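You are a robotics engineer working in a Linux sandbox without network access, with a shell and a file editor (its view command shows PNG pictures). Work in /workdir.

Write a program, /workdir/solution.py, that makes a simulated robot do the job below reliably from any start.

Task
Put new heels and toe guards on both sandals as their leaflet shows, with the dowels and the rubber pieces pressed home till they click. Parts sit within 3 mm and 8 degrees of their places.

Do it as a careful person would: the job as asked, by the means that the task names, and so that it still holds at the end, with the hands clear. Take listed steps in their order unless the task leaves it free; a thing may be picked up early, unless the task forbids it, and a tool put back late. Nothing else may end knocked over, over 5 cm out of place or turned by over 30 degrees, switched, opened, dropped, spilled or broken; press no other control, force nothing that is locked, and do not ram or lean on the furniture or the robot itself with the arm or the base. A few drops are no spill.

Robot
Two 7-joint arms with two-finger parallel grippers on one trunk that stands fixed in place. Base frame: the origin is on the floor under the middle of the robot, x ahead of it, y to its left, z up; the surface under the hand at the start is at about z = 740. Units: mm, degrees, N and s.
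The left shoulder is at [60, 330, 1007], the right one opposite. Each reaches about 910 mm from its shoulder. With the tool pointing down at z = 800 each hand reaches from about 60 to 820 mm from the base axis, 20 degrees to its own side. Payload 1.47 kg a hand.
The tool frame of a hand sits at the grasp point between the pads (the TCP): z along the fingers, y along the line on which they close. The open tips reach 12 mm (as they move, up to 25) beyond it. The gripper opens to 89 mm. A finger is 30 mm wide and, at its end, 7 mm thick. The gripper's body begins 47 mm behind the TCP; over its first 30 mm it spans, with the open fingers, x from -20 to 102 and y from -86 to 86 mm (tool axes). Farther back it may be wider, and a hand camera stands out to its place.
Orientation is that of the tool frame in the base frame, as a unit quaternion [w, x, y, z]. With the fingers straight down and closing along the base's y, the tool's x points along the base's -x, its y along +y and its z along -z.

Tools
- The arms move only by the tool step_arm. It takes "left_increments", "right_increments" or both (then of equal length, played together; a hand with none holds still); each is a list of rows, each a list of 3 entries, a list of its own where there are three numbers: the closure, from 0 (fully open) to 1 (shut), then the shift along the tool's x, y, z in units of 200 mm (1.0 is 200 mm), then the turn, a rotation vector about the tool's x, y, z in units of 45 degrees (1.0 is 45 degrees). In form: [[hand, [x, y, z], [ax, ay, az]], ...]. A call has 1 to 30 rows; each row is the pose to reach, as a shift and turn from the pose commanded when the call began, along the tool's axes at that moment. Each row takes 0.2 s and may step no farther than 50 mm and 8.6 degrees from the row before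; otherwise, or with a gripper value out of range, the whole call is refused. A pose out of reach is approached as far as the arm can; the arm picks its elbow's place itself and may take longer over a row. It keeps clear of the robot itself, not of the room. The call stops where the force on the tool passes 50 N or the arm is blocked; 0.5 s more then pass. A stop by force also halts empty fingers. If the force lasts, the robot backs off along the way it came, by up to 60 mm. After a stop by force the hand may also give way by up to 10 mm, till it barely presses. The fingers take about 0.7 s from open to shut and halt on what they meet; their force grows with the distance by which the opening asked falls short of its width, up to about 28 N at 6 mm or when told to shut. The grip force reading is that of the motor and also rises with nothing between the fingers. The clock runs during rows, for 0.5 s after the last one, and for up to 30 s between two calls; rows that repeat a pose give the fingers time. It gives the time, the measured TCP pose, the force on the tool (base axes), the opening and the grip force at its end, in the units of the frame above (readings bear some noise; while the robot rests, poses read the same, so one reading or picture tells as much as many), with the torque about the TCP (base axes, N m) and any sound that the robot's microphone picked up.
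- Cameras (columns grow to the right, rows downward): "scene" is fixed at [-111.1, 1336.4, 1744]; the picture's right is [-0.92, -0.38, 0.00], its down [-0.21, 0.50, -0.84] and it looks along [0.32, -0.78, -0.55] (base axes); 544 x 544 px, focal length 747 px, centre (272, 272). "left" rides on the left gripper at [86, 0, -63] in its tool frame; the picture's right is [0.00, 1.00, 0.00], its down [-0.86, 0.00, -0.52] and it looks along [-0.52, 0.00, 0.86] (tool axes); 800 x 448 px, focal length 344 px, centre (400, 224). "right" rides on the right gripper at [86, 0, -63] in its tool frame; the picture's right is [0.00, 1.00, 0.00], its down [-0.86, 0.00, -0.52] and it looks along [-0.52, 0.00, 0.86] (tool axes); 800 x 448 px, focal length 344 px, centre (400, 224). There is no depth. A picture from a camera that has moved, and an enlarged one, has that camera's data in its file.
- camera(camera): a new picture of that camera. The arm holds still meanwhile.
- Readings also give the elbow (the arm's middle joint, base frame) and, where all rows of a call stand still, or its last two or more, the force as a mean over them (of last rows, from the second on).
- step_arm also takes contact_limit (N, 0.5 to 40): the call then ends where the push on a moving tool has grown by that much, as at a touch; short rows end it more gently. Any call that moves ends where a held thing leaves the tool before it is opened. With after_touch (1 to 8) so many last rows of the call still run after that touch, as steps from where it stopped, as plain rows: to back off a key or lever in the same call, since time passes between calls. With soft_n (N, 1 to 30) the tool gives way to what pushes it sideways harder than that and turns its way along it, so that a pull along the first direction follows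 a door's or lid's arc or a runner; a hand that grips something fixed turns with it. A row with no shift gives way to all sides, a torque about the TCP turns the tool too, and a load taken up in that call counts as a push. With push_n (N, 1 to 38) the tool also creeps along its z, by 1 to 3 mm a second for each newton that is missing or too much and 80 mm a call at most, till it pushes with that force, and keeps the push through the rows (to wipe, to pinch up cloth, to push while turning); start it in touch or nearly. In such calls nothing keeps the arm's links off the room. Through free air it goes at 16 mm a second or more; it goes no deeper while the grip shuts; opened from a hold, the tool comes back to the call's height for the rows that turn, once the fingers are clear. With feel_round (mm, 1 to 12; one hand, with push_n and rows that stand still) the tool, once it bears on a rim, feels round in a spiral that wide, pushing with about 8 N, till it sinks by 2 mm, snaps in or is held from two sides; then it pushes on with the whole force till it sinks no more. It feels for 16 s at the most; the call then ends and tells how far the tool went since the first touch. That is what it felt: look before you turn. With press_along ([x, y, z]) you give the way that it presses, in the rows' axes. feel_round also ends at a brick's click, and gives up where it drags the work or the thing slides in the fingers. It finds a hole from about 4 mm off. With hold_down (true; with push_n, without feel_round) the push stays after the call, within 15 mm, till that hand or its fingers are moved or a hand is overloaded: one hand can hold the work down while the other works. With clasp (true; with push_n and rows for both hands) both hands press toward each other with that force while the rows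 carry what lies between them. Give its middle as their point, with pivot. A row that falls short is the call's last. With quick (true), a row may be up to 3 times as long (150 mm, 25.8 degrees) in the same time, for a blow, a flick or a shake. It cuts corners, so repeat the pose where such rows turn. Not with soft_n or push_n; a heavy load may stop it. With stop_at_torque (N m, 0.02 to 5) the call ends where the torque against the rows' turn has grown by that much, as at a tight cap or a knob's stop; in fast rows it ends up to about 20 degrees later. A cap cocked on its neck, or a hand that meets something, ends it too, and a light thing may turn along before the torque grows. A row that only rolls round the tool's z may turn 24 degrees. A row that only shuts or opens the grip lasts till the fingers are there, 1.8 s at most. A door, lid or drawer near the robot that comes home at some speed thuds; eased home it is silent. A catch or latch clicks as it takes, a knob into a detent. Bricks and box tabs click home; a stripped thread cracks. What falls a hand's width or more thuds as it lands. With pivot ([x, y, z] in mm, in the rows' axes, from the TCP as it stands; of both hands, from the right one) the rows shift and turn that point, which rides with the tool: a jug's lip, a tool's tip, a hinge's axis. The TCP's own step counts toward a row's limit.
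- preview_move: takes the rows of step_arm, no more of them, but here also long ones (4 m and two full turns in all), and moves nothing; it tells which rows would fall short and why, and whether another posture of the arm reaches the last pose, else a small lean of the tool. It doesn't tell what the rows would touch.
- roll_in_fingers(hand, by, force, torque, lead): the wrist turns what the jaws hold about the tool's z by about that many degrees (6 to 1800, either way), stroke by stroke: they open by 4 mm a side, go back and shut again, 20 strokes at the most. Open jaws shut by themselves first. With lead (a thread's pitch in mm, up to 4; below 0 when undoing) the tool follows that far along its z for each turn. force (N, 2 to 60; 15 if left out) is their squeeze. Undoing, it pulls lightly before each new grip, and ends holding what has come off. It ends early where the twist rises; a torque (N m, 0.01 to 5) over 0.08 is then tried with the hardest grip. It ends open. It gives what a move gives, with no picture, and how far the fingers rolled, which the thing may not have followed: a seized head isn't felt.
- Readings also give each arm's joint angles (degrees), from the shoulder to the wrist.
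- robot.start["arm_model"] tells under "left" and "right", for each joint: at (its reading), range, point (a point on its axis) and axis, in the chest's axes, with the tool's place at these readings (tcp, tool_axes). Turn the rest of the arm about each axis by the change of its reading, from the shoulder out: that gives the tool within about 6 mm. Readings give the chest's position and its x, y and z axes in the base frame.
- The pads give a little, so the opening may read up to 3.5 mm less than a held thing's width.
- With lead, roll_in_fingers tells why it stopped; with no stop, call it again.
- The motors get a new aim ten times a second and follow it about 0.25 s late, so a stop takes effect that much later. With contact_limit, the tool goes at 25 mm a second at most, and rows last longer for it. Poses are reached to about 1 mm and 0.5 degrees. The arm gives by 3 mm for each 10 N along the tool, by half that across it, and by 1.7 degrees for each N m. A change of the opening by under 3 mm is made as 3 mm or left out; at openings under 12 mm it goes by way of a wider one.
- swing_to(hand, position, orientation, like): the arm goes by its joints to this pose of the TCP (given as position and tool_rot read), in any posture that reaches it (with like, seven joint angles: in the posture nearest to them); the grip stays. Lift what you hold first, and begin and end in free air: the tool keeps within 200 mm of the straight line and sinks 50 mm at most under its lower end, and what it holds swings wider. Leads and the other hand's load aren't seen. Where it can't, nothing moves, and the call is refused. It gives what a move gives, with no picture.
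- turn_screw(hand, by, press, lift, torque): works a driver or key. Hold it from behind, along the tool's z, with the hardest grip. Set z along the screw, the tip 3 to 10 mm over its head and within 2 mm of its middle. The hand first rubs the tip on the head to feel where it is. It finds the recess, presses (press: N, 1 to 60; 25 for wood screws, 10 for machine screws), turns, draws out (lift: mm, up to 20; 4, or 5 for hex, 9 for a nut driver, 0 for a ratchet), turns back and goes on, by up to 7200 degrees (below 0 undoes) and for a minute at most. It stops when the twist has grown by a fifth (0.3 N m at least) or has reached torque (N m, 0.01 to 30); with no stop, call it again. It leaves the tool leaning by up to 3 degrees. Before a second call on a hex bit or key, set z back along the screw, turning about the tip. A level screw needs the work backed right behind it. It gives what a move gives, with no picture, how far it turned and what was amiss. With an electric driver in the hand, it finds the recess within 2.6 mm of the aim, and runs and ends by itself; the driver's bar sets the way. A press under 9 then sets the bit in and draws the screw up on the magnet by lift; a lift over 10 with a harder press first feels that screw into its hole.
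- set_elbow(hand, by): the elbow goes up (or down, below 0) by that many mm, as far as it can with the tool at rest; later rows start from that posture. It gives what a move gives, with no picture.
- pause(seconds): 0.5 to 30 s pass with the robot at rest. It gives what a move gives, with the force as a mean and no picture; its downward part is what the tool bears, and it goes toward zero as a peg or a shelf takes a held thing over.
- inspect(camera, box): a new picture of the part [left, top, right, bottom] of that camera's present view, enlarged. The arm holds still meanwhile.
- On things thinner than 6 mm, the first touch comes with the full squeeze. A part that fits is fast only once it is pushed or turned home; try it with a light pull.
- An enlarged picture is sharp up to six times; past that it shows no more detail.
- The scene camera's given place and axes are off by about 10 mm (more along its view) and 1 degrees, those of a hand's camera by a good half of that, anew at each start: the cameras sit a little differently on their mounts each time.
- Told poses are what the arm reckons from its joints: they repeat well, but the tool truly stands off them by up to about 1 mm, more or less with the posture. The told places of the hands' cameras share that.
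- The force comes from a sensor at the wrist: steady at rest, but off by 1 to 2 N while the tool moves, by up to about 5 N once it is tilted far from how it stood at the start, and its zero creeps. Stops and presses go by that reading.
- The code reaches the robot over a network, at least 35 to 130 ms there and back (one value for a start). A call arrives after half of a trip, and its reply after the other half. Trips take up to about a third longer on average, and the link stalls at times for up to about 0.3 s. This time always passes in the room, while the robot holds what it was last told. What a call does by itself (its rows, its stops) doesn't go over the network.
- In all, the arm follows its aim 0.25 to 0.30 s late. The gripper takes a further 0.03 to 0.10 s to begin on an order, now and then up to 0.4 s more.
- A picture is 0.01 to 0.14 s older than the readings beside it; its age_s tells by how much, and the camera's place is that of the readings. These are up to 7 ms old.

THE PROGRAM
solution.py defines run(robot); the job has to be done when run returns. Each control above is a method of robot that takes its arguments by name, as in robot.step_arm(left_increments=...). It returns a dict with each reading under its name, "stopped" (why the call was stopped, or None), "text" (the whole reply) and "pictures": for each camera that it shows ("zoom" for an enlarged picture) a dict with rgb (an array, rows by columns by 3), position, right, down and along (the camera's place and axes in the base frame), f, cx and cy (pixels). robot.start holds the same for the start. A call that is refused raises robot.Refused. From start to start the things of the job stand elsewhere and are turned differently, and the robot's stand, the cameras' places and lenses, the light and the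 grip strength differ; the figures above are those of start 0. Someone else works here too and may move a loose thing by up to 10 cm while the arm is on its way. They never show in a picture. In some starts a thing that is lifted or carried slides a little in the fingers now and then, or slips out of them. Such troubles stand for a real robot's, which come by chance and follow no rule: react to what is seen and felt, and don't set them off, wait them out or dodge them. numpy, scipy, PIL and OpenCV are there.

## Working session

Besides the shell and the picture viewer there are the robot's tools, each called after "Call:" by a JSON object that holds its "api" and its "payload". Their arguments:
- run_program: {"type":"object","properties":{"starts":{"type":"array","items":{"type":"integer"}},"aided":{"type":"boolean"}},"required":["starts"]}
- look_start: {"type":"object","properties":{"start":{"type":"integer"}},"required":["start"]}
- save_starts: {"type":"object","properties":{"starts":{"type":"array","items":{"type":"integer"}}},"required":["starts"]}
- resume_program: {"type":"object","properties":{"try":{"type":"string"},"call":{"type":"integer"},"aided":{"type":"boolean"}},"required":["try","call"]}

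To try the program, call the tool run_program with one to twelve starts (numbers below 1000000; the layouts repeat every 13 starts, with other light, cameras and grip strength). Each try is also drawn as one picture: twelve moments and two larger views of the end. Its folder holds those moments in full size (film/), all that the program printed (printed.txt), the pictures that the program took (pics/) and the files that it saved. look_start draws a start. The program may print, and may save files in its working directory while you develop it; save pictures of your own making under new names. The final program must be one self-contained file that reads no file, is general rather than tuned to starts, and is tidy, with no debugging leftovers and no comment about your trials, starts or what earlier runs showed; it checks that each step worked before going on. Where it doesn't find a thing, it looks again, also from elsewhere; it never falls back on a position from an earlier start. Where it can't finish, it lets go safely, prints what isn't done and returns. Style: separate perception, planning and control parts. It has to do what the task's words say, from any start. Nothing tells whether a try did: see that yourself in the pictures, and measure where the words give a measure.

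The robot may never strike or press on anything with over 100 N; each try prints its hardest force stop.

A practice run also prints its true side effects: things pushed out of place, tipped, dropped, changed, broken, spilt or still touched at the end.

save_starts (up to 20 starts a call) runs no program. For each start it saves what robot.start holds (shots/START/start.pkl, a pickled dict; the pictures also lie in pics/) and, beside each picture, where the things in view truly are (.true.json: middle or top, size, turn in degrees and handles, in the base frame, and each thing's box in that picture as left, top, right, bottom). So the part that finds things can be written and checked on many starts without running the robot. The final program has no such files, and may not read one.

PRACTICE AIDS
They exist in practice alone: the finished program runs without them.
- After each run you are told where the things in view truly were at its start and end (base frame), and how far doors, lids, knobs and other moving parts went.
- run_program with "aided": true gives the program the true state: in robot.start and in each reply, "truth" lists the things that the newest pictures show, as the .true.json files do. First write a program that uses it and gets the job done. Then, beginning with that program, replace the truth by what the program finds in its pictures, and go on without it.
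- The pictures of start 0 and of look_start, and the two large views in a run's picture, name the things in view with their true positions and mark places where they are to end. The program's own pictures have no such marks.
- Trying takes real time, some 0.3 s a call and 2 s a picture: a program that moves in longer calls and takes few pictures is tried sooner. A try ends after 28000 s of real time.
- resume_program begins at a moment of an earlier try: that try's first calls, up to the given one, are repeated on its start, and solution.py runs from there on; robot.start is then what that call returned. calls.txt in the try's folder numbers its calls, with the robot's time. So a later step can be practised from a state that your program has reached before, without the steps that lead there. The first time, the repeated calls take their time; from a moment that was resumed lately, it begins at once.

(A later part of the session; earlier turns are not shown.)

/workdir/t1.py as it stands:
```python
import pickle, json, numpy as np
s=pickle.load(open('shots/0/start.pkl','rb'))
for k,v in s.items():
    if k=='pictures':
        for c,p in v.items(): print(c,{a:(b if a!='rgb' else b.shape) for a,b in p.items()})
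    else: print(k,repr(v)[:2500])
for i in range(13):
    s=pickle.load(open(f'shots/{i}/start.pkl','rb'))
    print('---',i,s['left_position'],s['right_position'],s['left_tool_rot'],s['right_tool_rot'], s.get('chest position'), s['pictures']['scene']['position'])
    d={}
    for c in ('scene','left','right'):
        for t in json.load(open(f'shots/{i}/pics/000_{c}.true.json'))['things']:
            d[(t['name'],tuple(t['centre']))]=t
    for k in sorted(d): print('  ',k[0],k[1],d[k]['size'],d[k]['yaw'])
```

View /workdir/pics/ov_a.png

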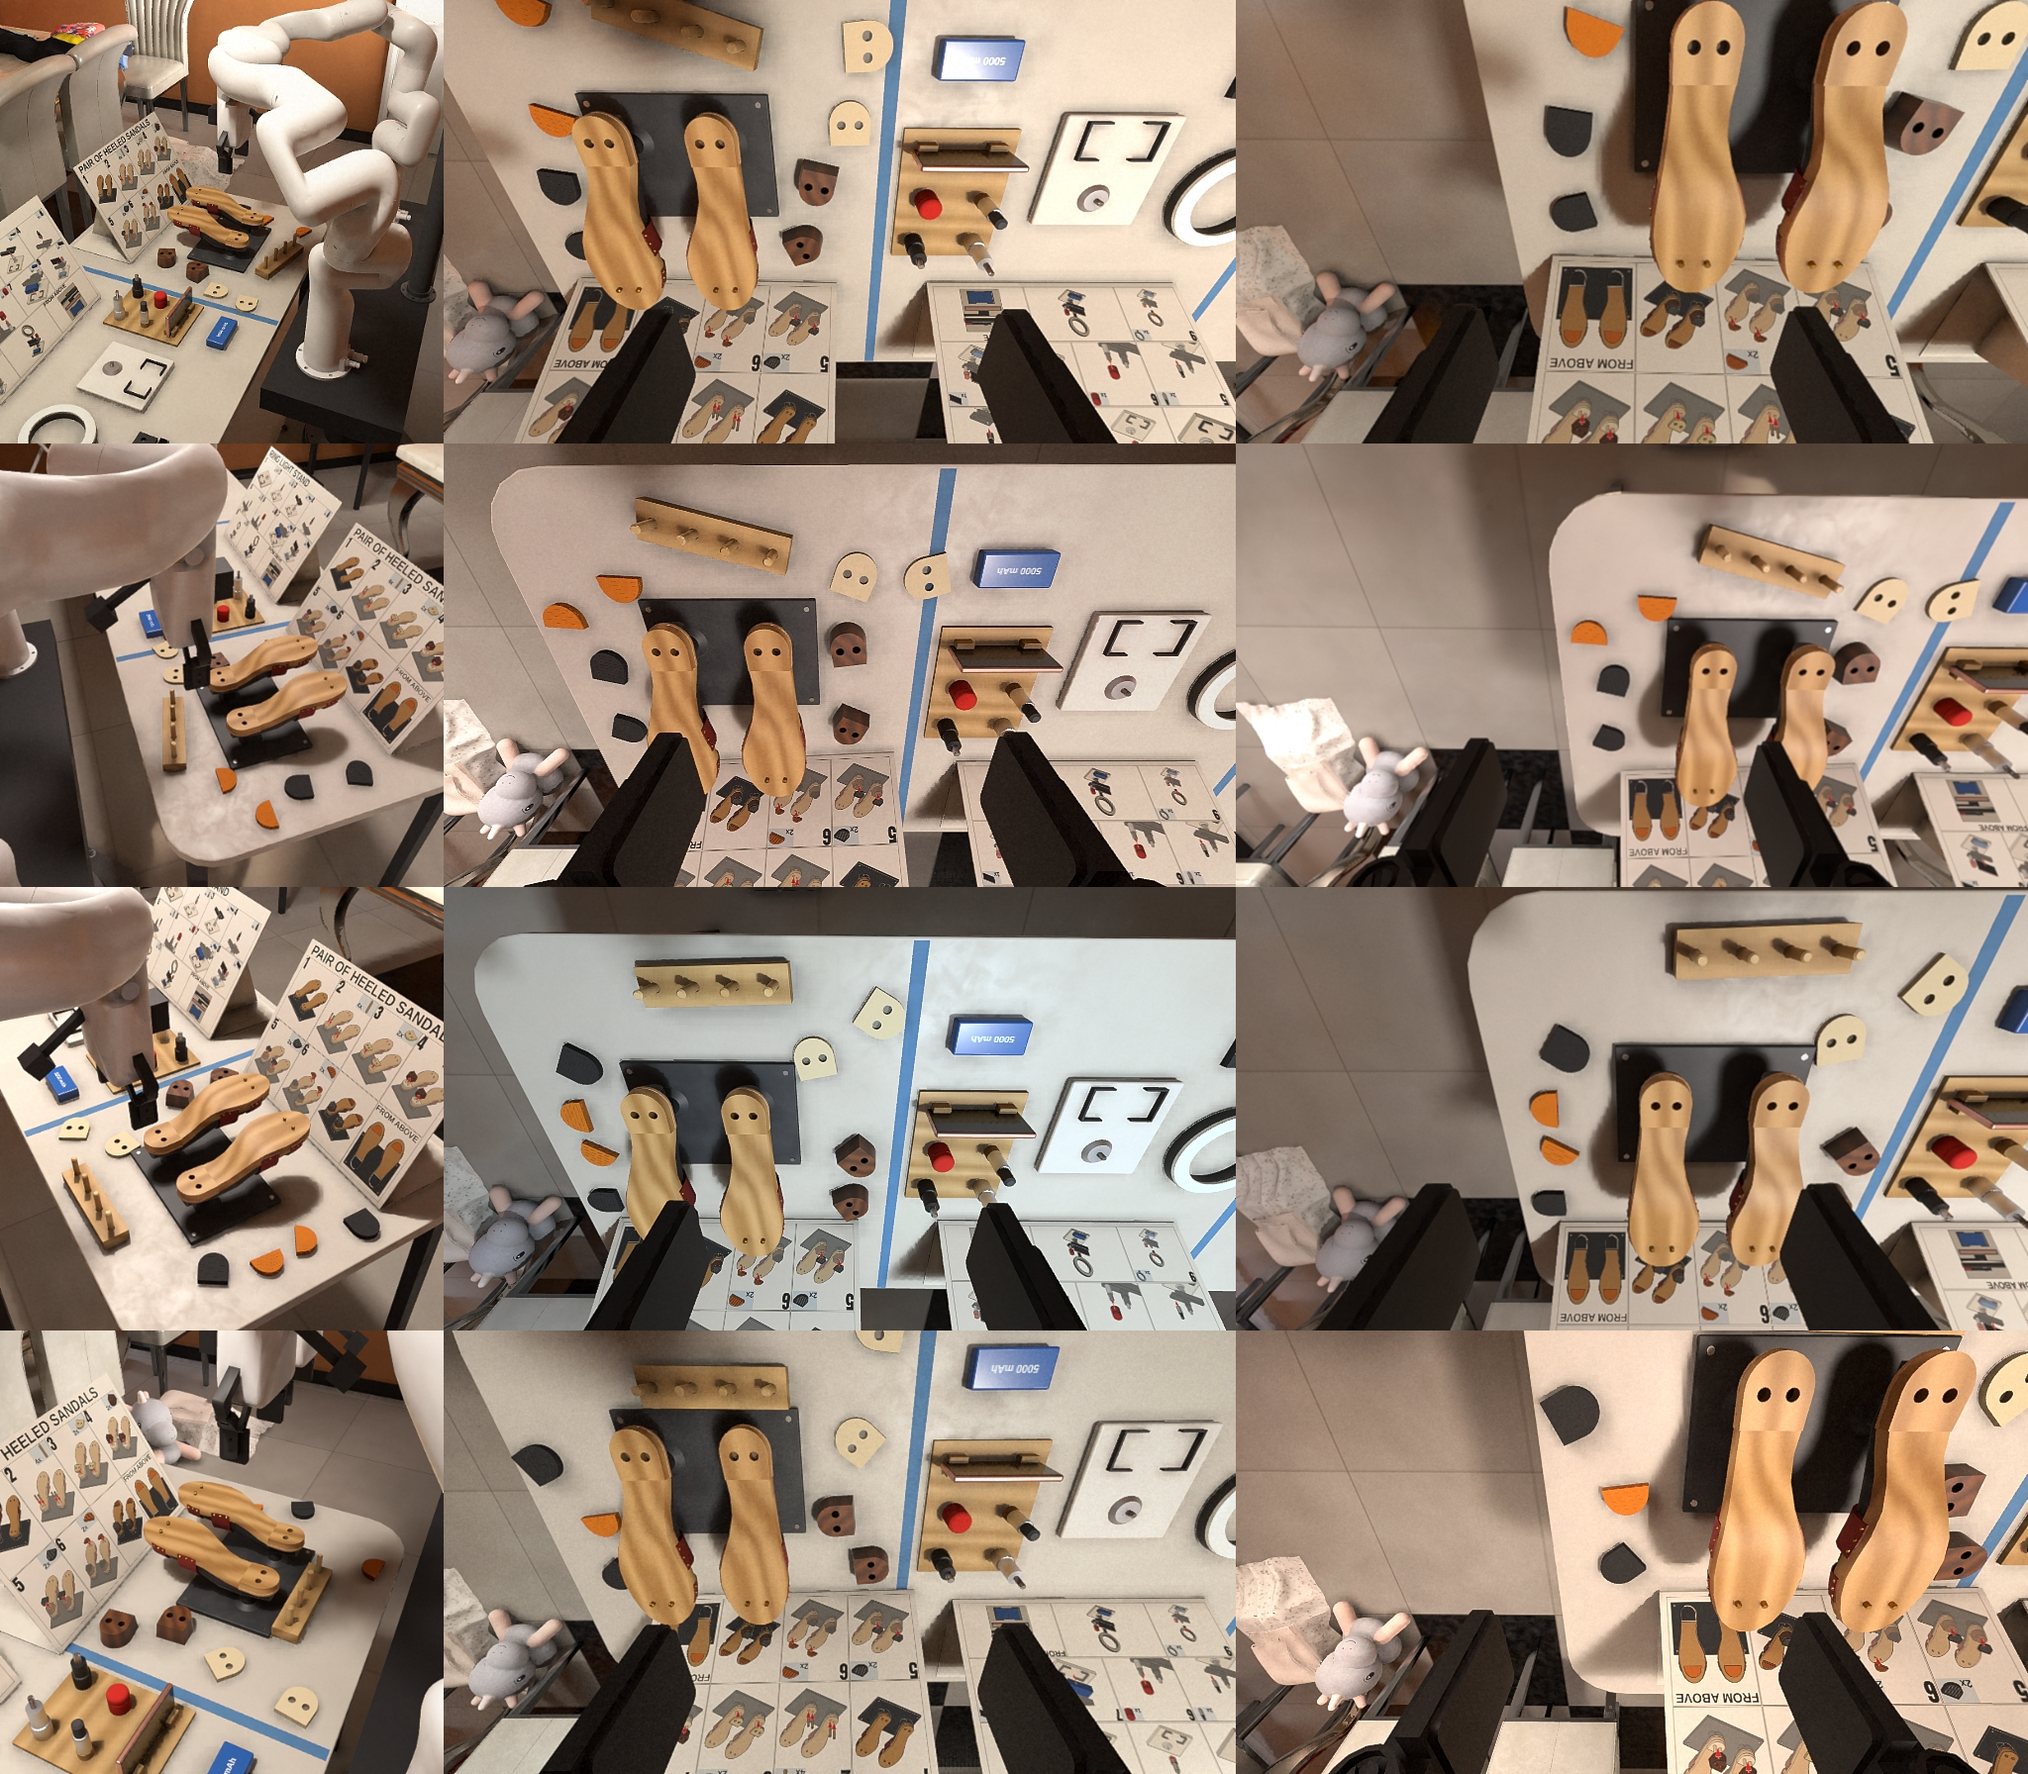

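View /workdir/pics/ov_b.png

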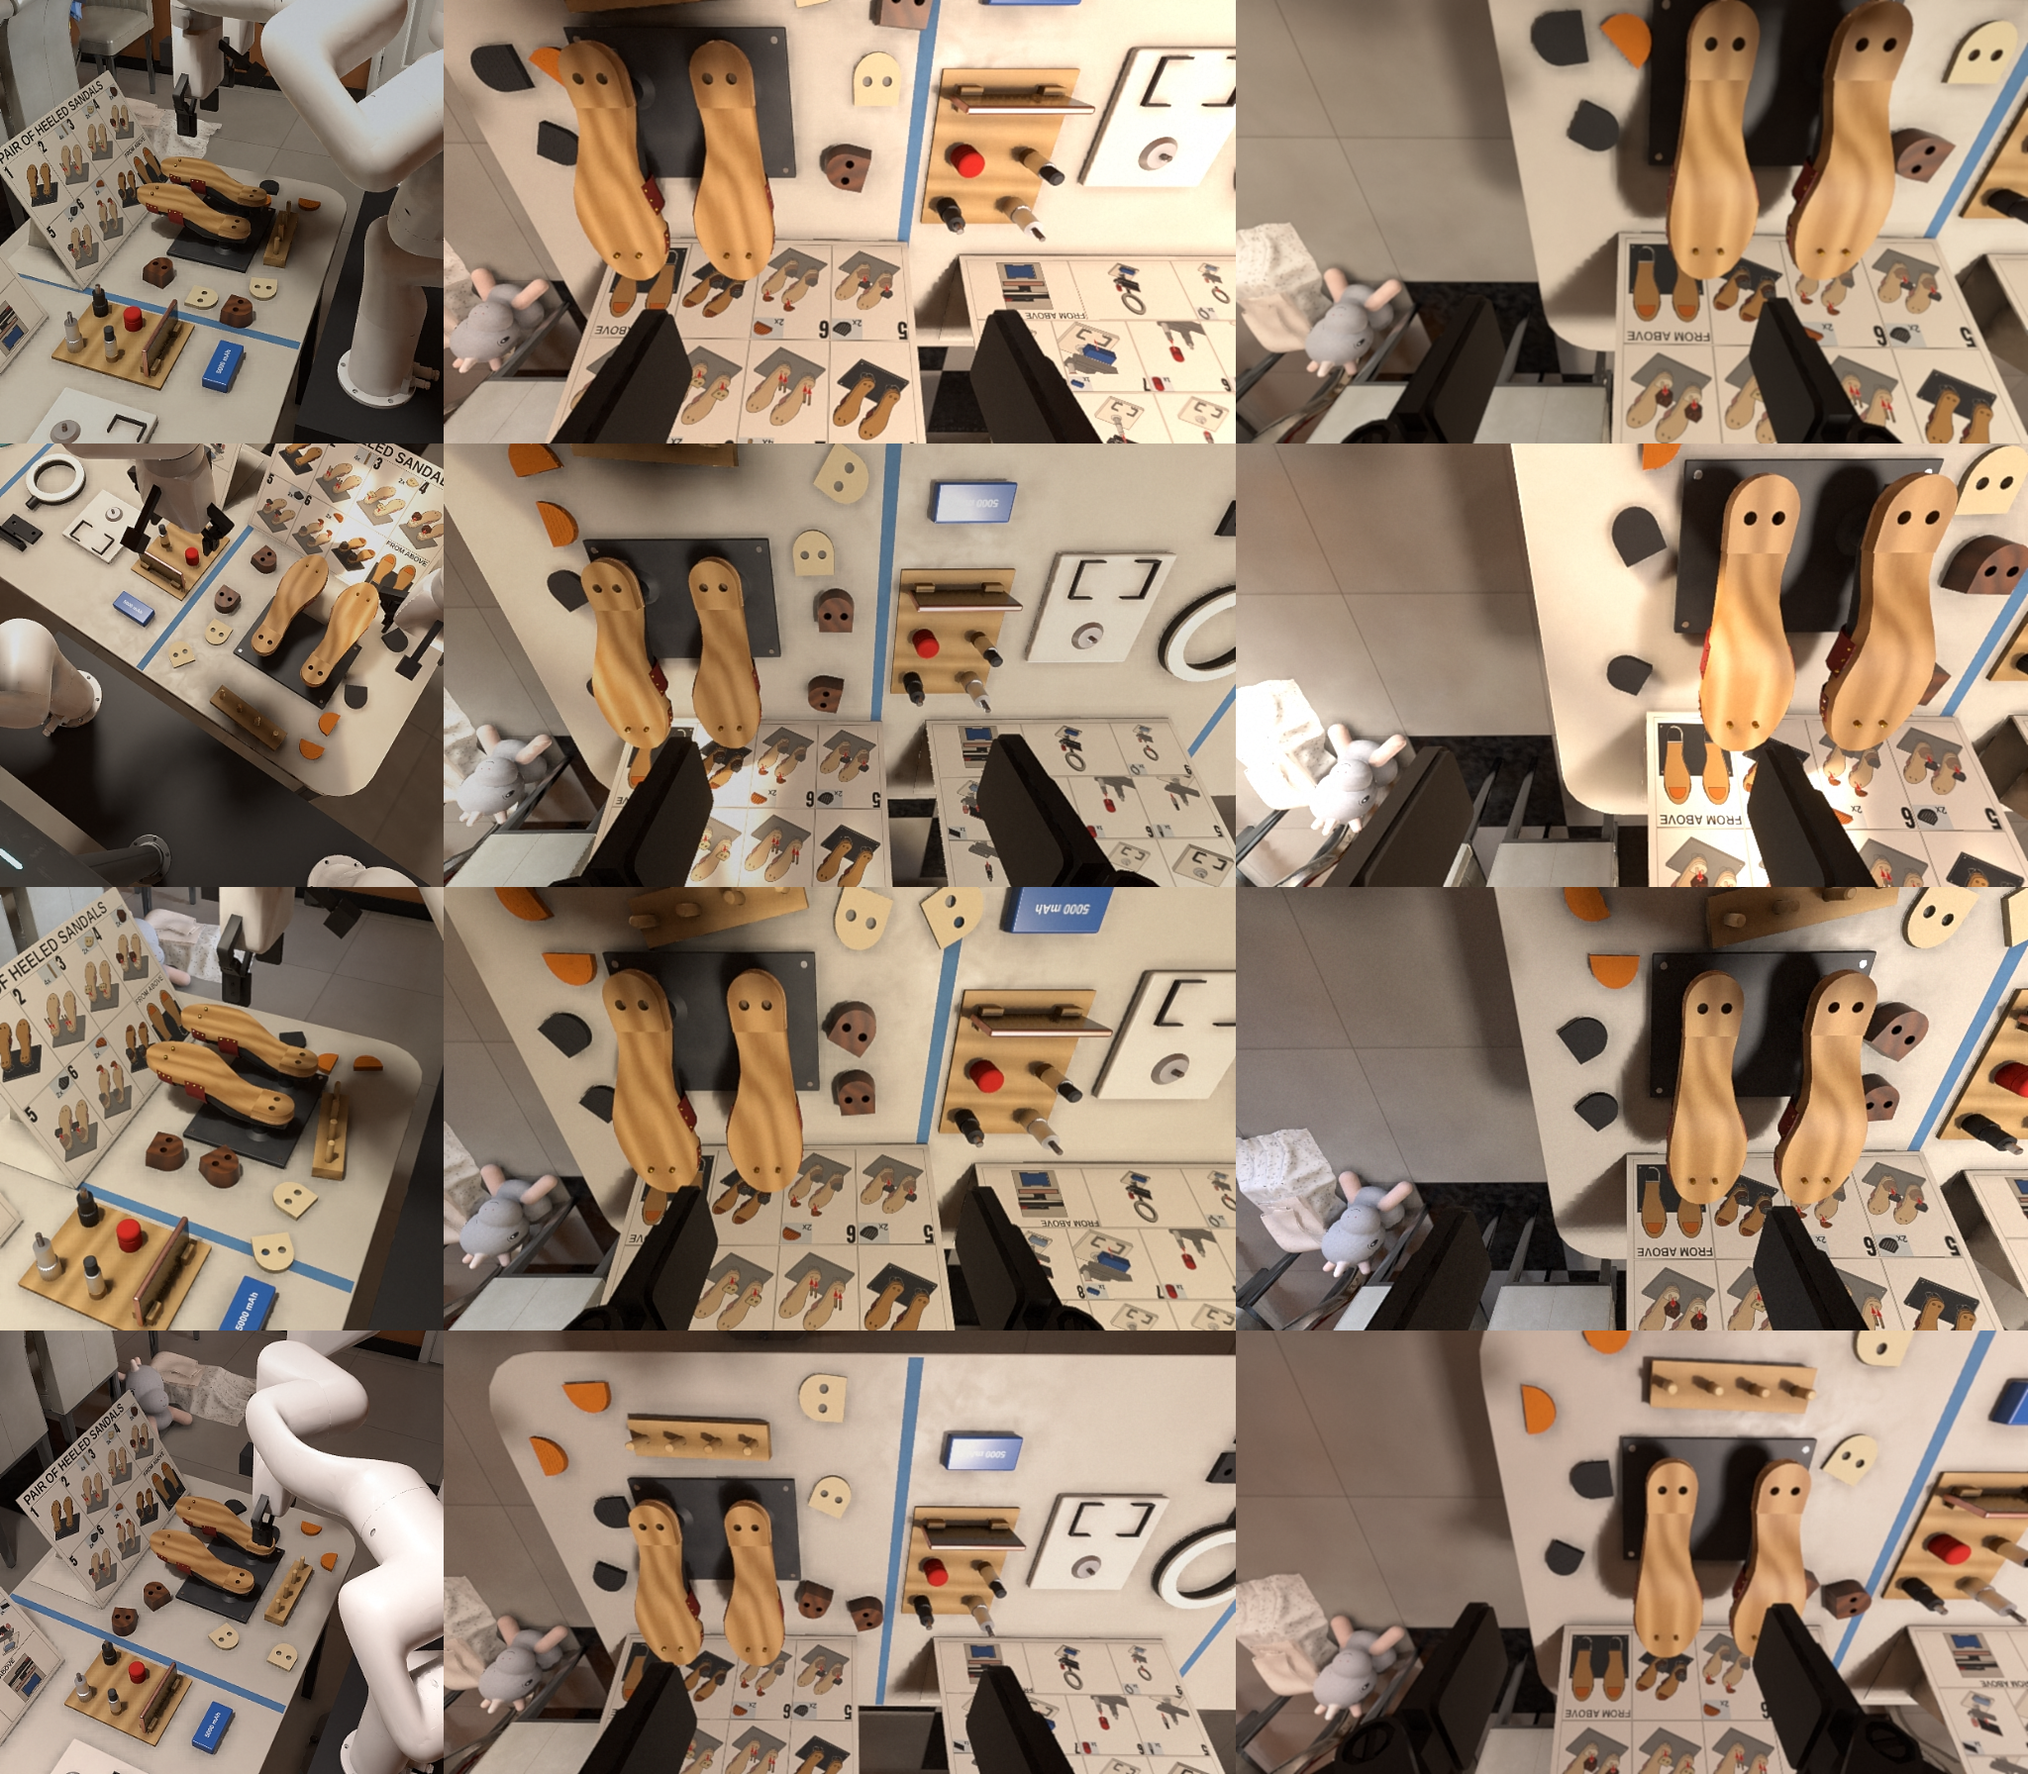

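View /workdir/pics/ov_c.png

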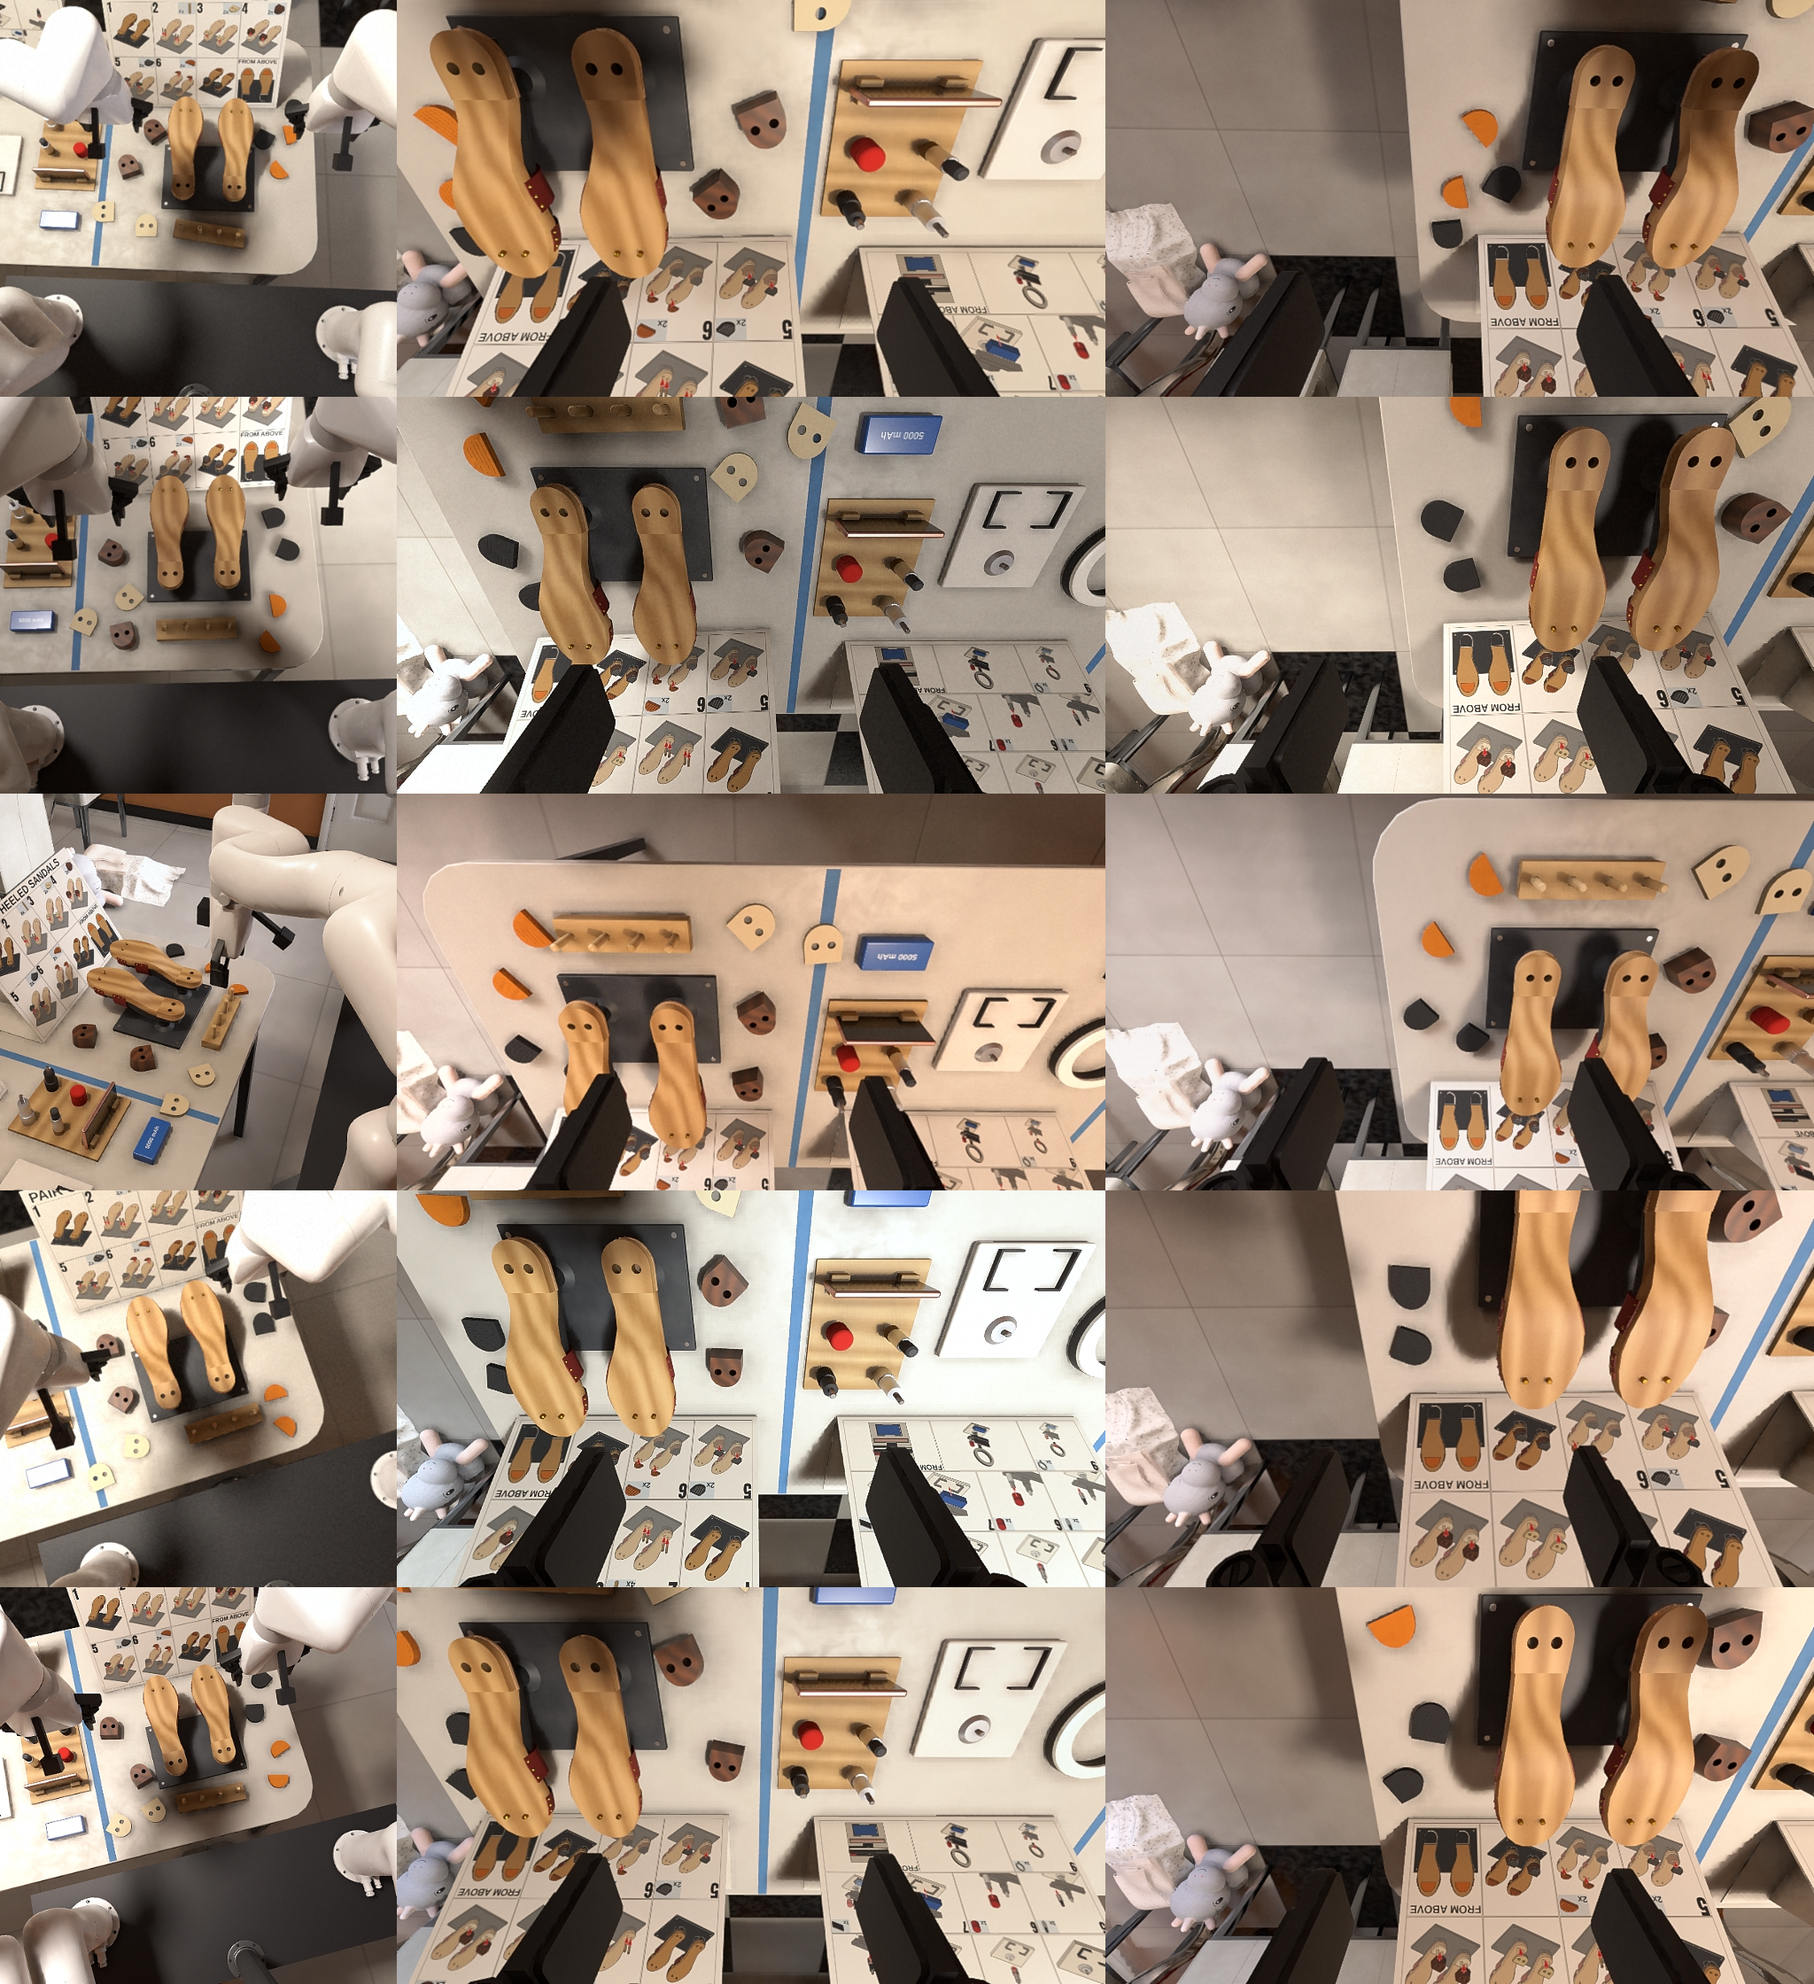

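```bash
cd /workdir; cat > solution.py <<'E'
import numpy as np, cv2, os
from scipy.spatial.transform import Rotation as Rot
def qR(q): return Rot.from_quat([q[1],q[2],q[3],q[0]]).as_matrix()
DOWN=np.diag([-1.,1,-1])
def Rz(a): return Rot.from_euler('z',a,degrees=True).as_matrix()
def Ry(a): return Rot.from_euler('y',a,degrees=True).as_matrix()
class A:
    def __init__(s,robot): s.r=robot; s.s=robot.start
    def go(s,h,p,R,g=0,**k):
        p0=np.array(s.s[h+'_position']);R0=qR(s.s[h+'_tool_rot'])
        d=R0.T@(np.array(p)-p0); w=Rot.from_matrix(R0.T@R).as_rotvec(degrees=True)
        n=int(max(1,np.ceil(np.linalg.norm(d)/35),np.ceil(np.linalg.norm(w)/8)))
        rows=[[g,list(d*(i/n)/200),list(w*(i/n)/45)] for i in range(1,n+1)]
        rows.append(rows[-1])
        s.s=s.r.step_arm(**{h+'_increments':rows},**k)
        print(s.s['text'], list(s.s['pictures'].keys()) if s.s.get('pictures') else None)
def run(robot):
    print(os.getcwd(), os.listdir('.'), os.path.exists('/workdir/t1.py'))
    print(robot.start.get('truth'))
    a=A(robot)
    a.go('left',[343,330,1122],DOWN)
    a.go('right',[500,-22,1080],Ry(-20)@DOWN)
    r=robot.camera(camera='right'); print(r.keys(), r['text'])
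    for b in ([200,60,400,200],[400,60,600,200],[200,180,400,320],[400,180,600,320]):
        r=robot.inspect(camera='right',box=b)
        print({k:(v if k!='rgb' else v.shape) for k,v in r['pictures']['zoom'].items()})
    a.go('right',[380,-22,1000],Ry(30)@DOWN)
    robot.camera(camera='right')
E
```

```text
(no output)
```

Call:
{"api": "run_program", "payload": {"starts": [0], "aided": true}}

```text
start 0: the program ran to its end; ended at 6 s after 9 calls; force stops 0; side effects: none; picture: runs/002_start0/film.png
truly, at the start (base frame, mm): heel lift middle [288.0, 224.0, 744.0], turned -175.0 degrees; heel block middle [456.0, 162.0, 755.0], turned 76.0 degrees; heel lift middle [375.0, 205.0, 744.0], turned -89.0 degrees; heel block middle [554.0, 141.0, 755.0], turned -158.0 degrees; dowel middle [287.0, 84.0, 773.0], turned -107.0 degrees; dowel middle [274.0, 41.0, 773.0], turned -107.0 degrees; heel tip middle [467.0, -194.0, 745.0], turned 81.0 degrees; toe guard middle [254.0, -150.0, 745.0], turned -116.0 degrees; dowel middle [261.0, -3.0, 773.0], turned -107.0 degrees; dowel middle [248.0, -46.0, 773.0], turned -107.0 degrees; heel tip middle [565.0, -199.0, 745.0], turned 15.0 degrees; toe guard middle [377.0, -165.0, 745.0], turned -108.0 degrees; sandal leaflet middle [730.0, -22.0, 873.0], turned -91.0 degrees; dowel block middle [267.0, 19.0, 751.0], turned -107.0 degrees; phone middle [410.0, 350.0, 779.0], turned -90.0 degrees; foam cover middle [480.0, 315.0, 766.0], turned -90.0 degrees
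truly, at the end (base frame, mm): heel lift middle [288.0, 224.0, 744.0], turned -175.0 degrees; heel block middle [456.0, 162.0, 755.0], turned 76.0 degrees; heel lift middle [375.0, 205.0, 744.0], turned -89.0 degrees; heel block middle [554.0, 141.0, 755.0], turned -158.0 degrees; dowel middle [287.0, 84.0, 773.0], turned -107.0 degrees; dowel middle [274.0, 41.0, 773.0], turned -107.0 degrees; heel tip middle [467.0, -194.0, 745.0], turned 81.0 degrees; toe guard middle [254.0, -150.0, 745.0], turned -116.0 degrees; dowel middle [261.0, -3.0, 773.0], turned -107.0 degrees; dowel middle [248.0, -46.0, 773.0], turned -107.0 degrees; heel tip middle [565.0, -199.0, 745.0], turned 15.0 degrees; toe guard middle [377.0, -165.0, 745.0], turned -108.0 degrees; dowel block middle [267.0, 19.0, 751.0], turned -107.0 degrees; phone middle [410.0, 350.0, 779.0], turned -90.0 degrees; microphone middle [480.0, 395.0, 786.0], turned -90.0 degrees; battery pack middle [300.0, 350.0, 751.0], turned -90.0 degrees
0.02]
left_grip_width: 88.8
left_gripper_force: 0.1
left_joint angles: [60.1, -49.5, -32.9, 121.7, -25.0, 101.6, -148.1]
left_elbow: [-12.1, 513.0, 1230.9]
right_position: [500.2, -21.6, 1080.0]
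right_tool_rot: [0.173, -0.002, 0.985, 0.0]
right_wrist_force: [-0.3, -0.1, 0.0]
right_wrist_torque: [0.01, -0.03, 0.0]
right_grip_width: 88.8
right_gripper_force: 0.1
right_joint angles: [48.5, -1.2, -8.7, 105.1, -14.5, 61.3, -135.0]
right_elbow: [96.1, -301.1, 1300.9]
right joints allow a turn about the tool's z of: [310.0, -40.0]
chest position: [0.2, -0.1, 1007.0]
chest axes: [[1.0, 0.0, 0.0], [0.0, 1.0, 0.0], [0.0, 0.0, 1.0]] None
dict_keys(['stopped', 'text', 'taken', 'truth', 'pictures']) taken
{'position': array([ 399.2,  -23.1, 1110.3]), 'right': array([-0.0032,  1.    ,  0.0015]), 'down': array([0.6295, 0.0008, 0.777 ]), 'along': array([ 0.777 ,  0.0034, -0.6295]), 'f': 1101.3, 'cx': 720.0, 'cy': 524.8, 'age_s': 0.014, 'rgb': (448, 800, 3)}
{'position': array([ 399.1,  -23.1, 1110.2]), 'right': array([-0.0032,  1.    ,  0.0015]), 'down': array([0.6296, 0.0008, 0.7769]), 'along': array([ 0.7769,  0.0034, -0.6296]), 'f': 1101.3, 'cx': 80.0, 'cy': 524.8, 'age_s': 0.014, 'rgb': (448, 800, 3)}
{'position': array([ 399.1,  -23.1, 1110.2]), 'right': array([-0.0032,  1.    ,  0.0015]), 'down': array([0.6297, 0.0008, 0.7768]), 'along': array([ 0.7768,  0.0034, -0.6297]), 'f': 1101.3, 'cx': 720.0, 'cy': 140.8, 'age_s': 0.037, 'rgb': (448, 800, 3)}
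{'position': array([ 399.1,  -23.1, 1110.2]), 'right': array([-0.0032,  1.    ,  0.0014]), 'down': array([0.6298, 0.0009, 0.7768]), 'along': array([ 0.7768,  0.0034, -0.6298]), 'f': 1101.3, 'cx': 80.0, 'cy': 140.8, 'age_s': 0.037, 'rgb': (448, 800, 3)}
clock: 6.3
left_position: [342.5, 330.1, 1121.6]
left_tool_rot: [0.0, 0.0, 1.0, 0.0]
left_wrist_force: [0.0, 0.0, 0.1]
left_wrist_torque: [0.0, 0.0, -0.01]
left_grip_width: 88.8
left_gripper_force: 0.1
left_joint angles: [60.1, -49.5, -32.9, 121.7, -25.0, 101.6, -148.1]
left_elbow: [-12.1, 513.0, 1230.9]
right_position: [380.2, -21.4, 1000.0]
right_tool_rot: [-0.257, 0.0, 0.966, 0.003]
right_wrist_force: [0.2, -0.2, 0.2]
right_wrist_torque: [0.02, 0.01, -0.01]
right_grip_width: 88.8
right_gripper_force: 0.0
right_joint angles: [42.0, 13.8, -8.6, 94.6, 18.3, 97.0, -148.6]
right_elbow: [154.8, -254.9, 1278.9]
right joints allow a turn about the tool's z of: [330.0, -30.0]
chest position: [0.2, -0.1, 1007.0]
chest axes: [[1.0, 0.0, 0.0], [0.0, 1.0, 0.0], [0.0, 0.0, 1.0]] None
```

```bash
cd /workdir; ls -R runs/002_start0; head -c 3000 runs/002_start0/printed.txt; cat runs/002_start0/calls.txt
```

```text
runs/002_start0:
calls.txt
film
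film.png
pics
printed.txt
solution.py

runs/002_start0/film:
00_0s.png
01_0s.png
02_0s.png
03_6s.png
04_6s.png
05_6s.png
06_6s.png
07_6s.png
08_6s.png
09_6s.png
10_6s.png
11_6s.png

runs/002_start0/pics:
000_left.json
000_left.png
000_right.json
000_right.png
000_scene.json
000_scene.png
003_right.json
003_right.png
004_zoom.json
004_zoom.png
005_zoom.json
005_zoom.png
006_zoom.json
006_zoom.png
007_zoom.json
007_zoom.png
010_right.json
010_right.png
/workdir/runs/002_start0 ['.link', 'solution.py', 'printed.txt', 'pics'] True
[{'name': 'heel lift', 'centre': [288.0, 224.0, 744.0], 'size': [53.0, 56.0, 8.0], 'yaw': -175.0, 'tilt': 0, 'foot_top_z': [740.0, 748.0]}, {'name': 'heel block', 'centre': [456.0, 162.0, 755.0], 'size': [52.0, 55.0, 30.0], 'yaw': 76.0, 'tilt': 0, 'foot_top_z': [740.0, 770.0]}, {'name': 'heel lift', 'centre': [375.0, 205.0, 744.0], 'size': [53.0, 56.0, 8.0], 'yaw': -89.0, 'tilt': 0, 'foot_top_z': [740.0, 748.0]}, {'name': 'heel block', 'centre': [554.0, 141.0, 755.0], 'size': [52.0, 55.0, 30.0], 'yaw': -158.0, 'tilt': 0, 'foot_top_z': [740.0, 770.0]}, {'name': 'dowel', 'centre': [287.0, 84.0, 773.0], 'size': [10.0, 10.0, 56.0], 'yaw': -107.0, 'tilt': 0, 'foot_top_z': [745.0, 801.0]}, {'name': 'dowel', 'centre': [274.0, 41.0, 773.0], 'size': [10.0, 10.0, 56.0], 'yaw': -107.0, 'tilt': 0, 'foot_top_z': [745.0, 801.0]}, {'name': 'heel tip', 'centre': [467.0, -194.0, 745.0], 'size': [47.0, 50.0, 10.0], 'yaw': 81.0, 'tilt': 0, 'foot_top_z': [740.0, 750.0]}, {'name': 'toe guard', 'centre': [254.0, -150.0, 745.0], 'size': [52.0, 33.0, 10.0], 'yaw': -116.0, 'tilt': 0, 'foot_top_z': [740.0, 750.0]}, {'name': 'dowel', 'centre': [261.0, -3.0, 773.0], 'size': [10.0, 10.0, 56.0], 'yaw': -107.0, 'tilt': 0, 'foot_top_z': [745.0, 801.0]}, {'name': 'dowel', 'centre':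 [248.0, -46.0, 773.0], 'size': [10.0, 10.0, 56.0], 'yaw': -107.0, 'tilt': 0, 'foot_top_z': [745.0, 801.0]}, {'name': 'heel tip', 'centre': [565.0, -199.0, 745.0], 'size': [47.0, 50.0, 10.0], 'yaw': 15.0, 'tilt': 0, 'foot_top_z': [740.0, 750.0]}, {'name': 'toe guard', 'centre': [377.0, -165.0, 745.0], 'size': [52.0, 33.0, 10.0], 'yaw': -108.0, 'tilt': 0, 'foot_top_z': [740.0, 750.0]}, {'name': 'sandal leaflet', 'centre': [730.0, -22.0, 873.0], 'size': [420.0, 193.0, 265.0], 'yaw': -91.0, 'tilt': 0, 'foot_top_z': [740.0, 1005.0]}, {'name': 'dowel block', 'centre': [267.0, 19.0, 751.0], 'size': [170.0, 44.0, 22.0], 'yaw': -107.0, 'tilt': 0, 'foot_top_z': [740.0, 762.0]}, {'name': 'phone', 'centre': [410.0, 350.0, 779.0], 'size': [128.0, 9.0, 62.0], 'yaw': -90.0, 'tilt': 0, 'foot_top_z': [748.0, 810.0]}, {'name': 'foam cover', 'centre': [480.0, 315.0, 766.0], 'size': [32.0, 32.0, 36.0], 'yaw': -90.0, 'tilt': 0, 'foot_top_z': [748.0, 784.0]}]
clock: 1.8
left_position: [342.6, 329.8, 1121.7]
left_tool_rot: [0.0, 0.0, 1.0, -0.001]
left_wrist_force: [0.1, -0.1, -0.1]
left_wrist_torque: [0.01, 0.0, -0.01]
left_grip_width: 88.8
left_gripper_force: 0.0
left_joint angles: [60.2, -49.5, -33.0, 121.7, -24.9, 101.6, -148.1]
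left_elbow: [-12.1, 513.0, 1230.9]
right_position: [445.5, -125.9, 1042.9]
right_tool_rot: [0.001, 0.0, 1.0, 0.0]
right_wrist_force: [-0.1, -0.2, 0.0]
right_wrist_torque: [0.02, -0.02, 0.0]
right_grip_width: 88.8
right_gripper_force: 0.1
right_joint angles: [45.3, -8.8, -16.1, 113.6, -2.5, 74.8, -150.0]
right_elbow: [74.2, -336.9, 1304.0]
left joints allow a turn about the tool's z of: [90.0, -360.0]
chest position: [0.1 1.8 s step_arm
2 3.6 s step_arm
3 3.7 s camera
4 3.8 s inspect
5 3.9 s inspect
6 4.0 s inspect
7 4.1 s inspect
8 6.3 s step_arm
9 6.4 s camera
```

View /workdir/runs/002_start0/film.png

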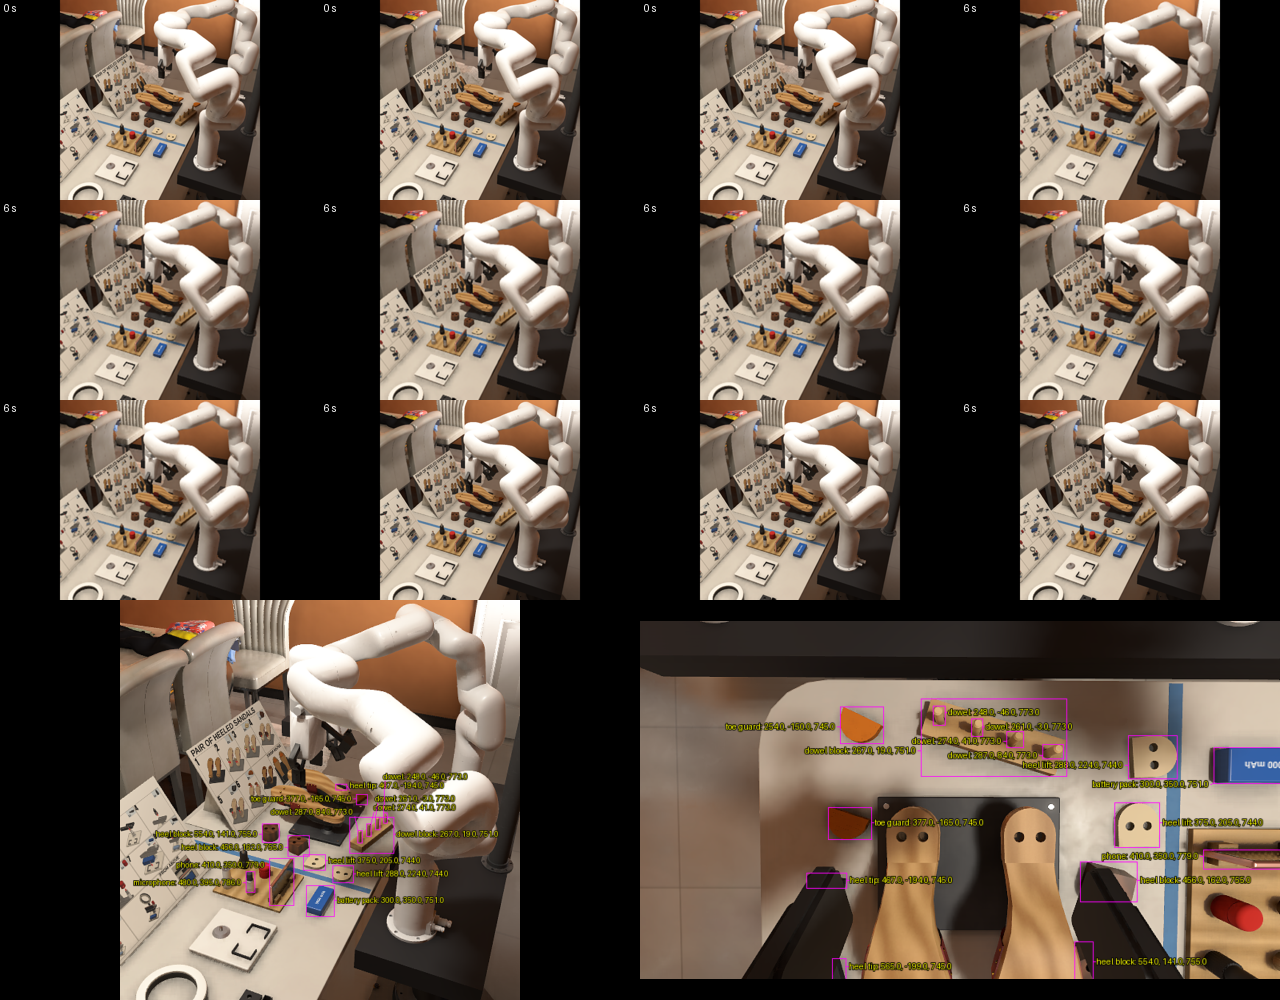

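```bash
cd /workdir; python3 -c "
import cv2,numpy as np
p='runs/002_start0/pics/'
z=[cv2.imread(p+f'00{i}_zoom.png') for i in (4,5,6,7)]
im=np.vstack([np.hstack(z[:2]),np.hstack(z[2:])])
cv2.imwrite('pics/leaf.png',cv2.rotate(im,cv2.ROTATE_180))"
```

```text
(no output)
```

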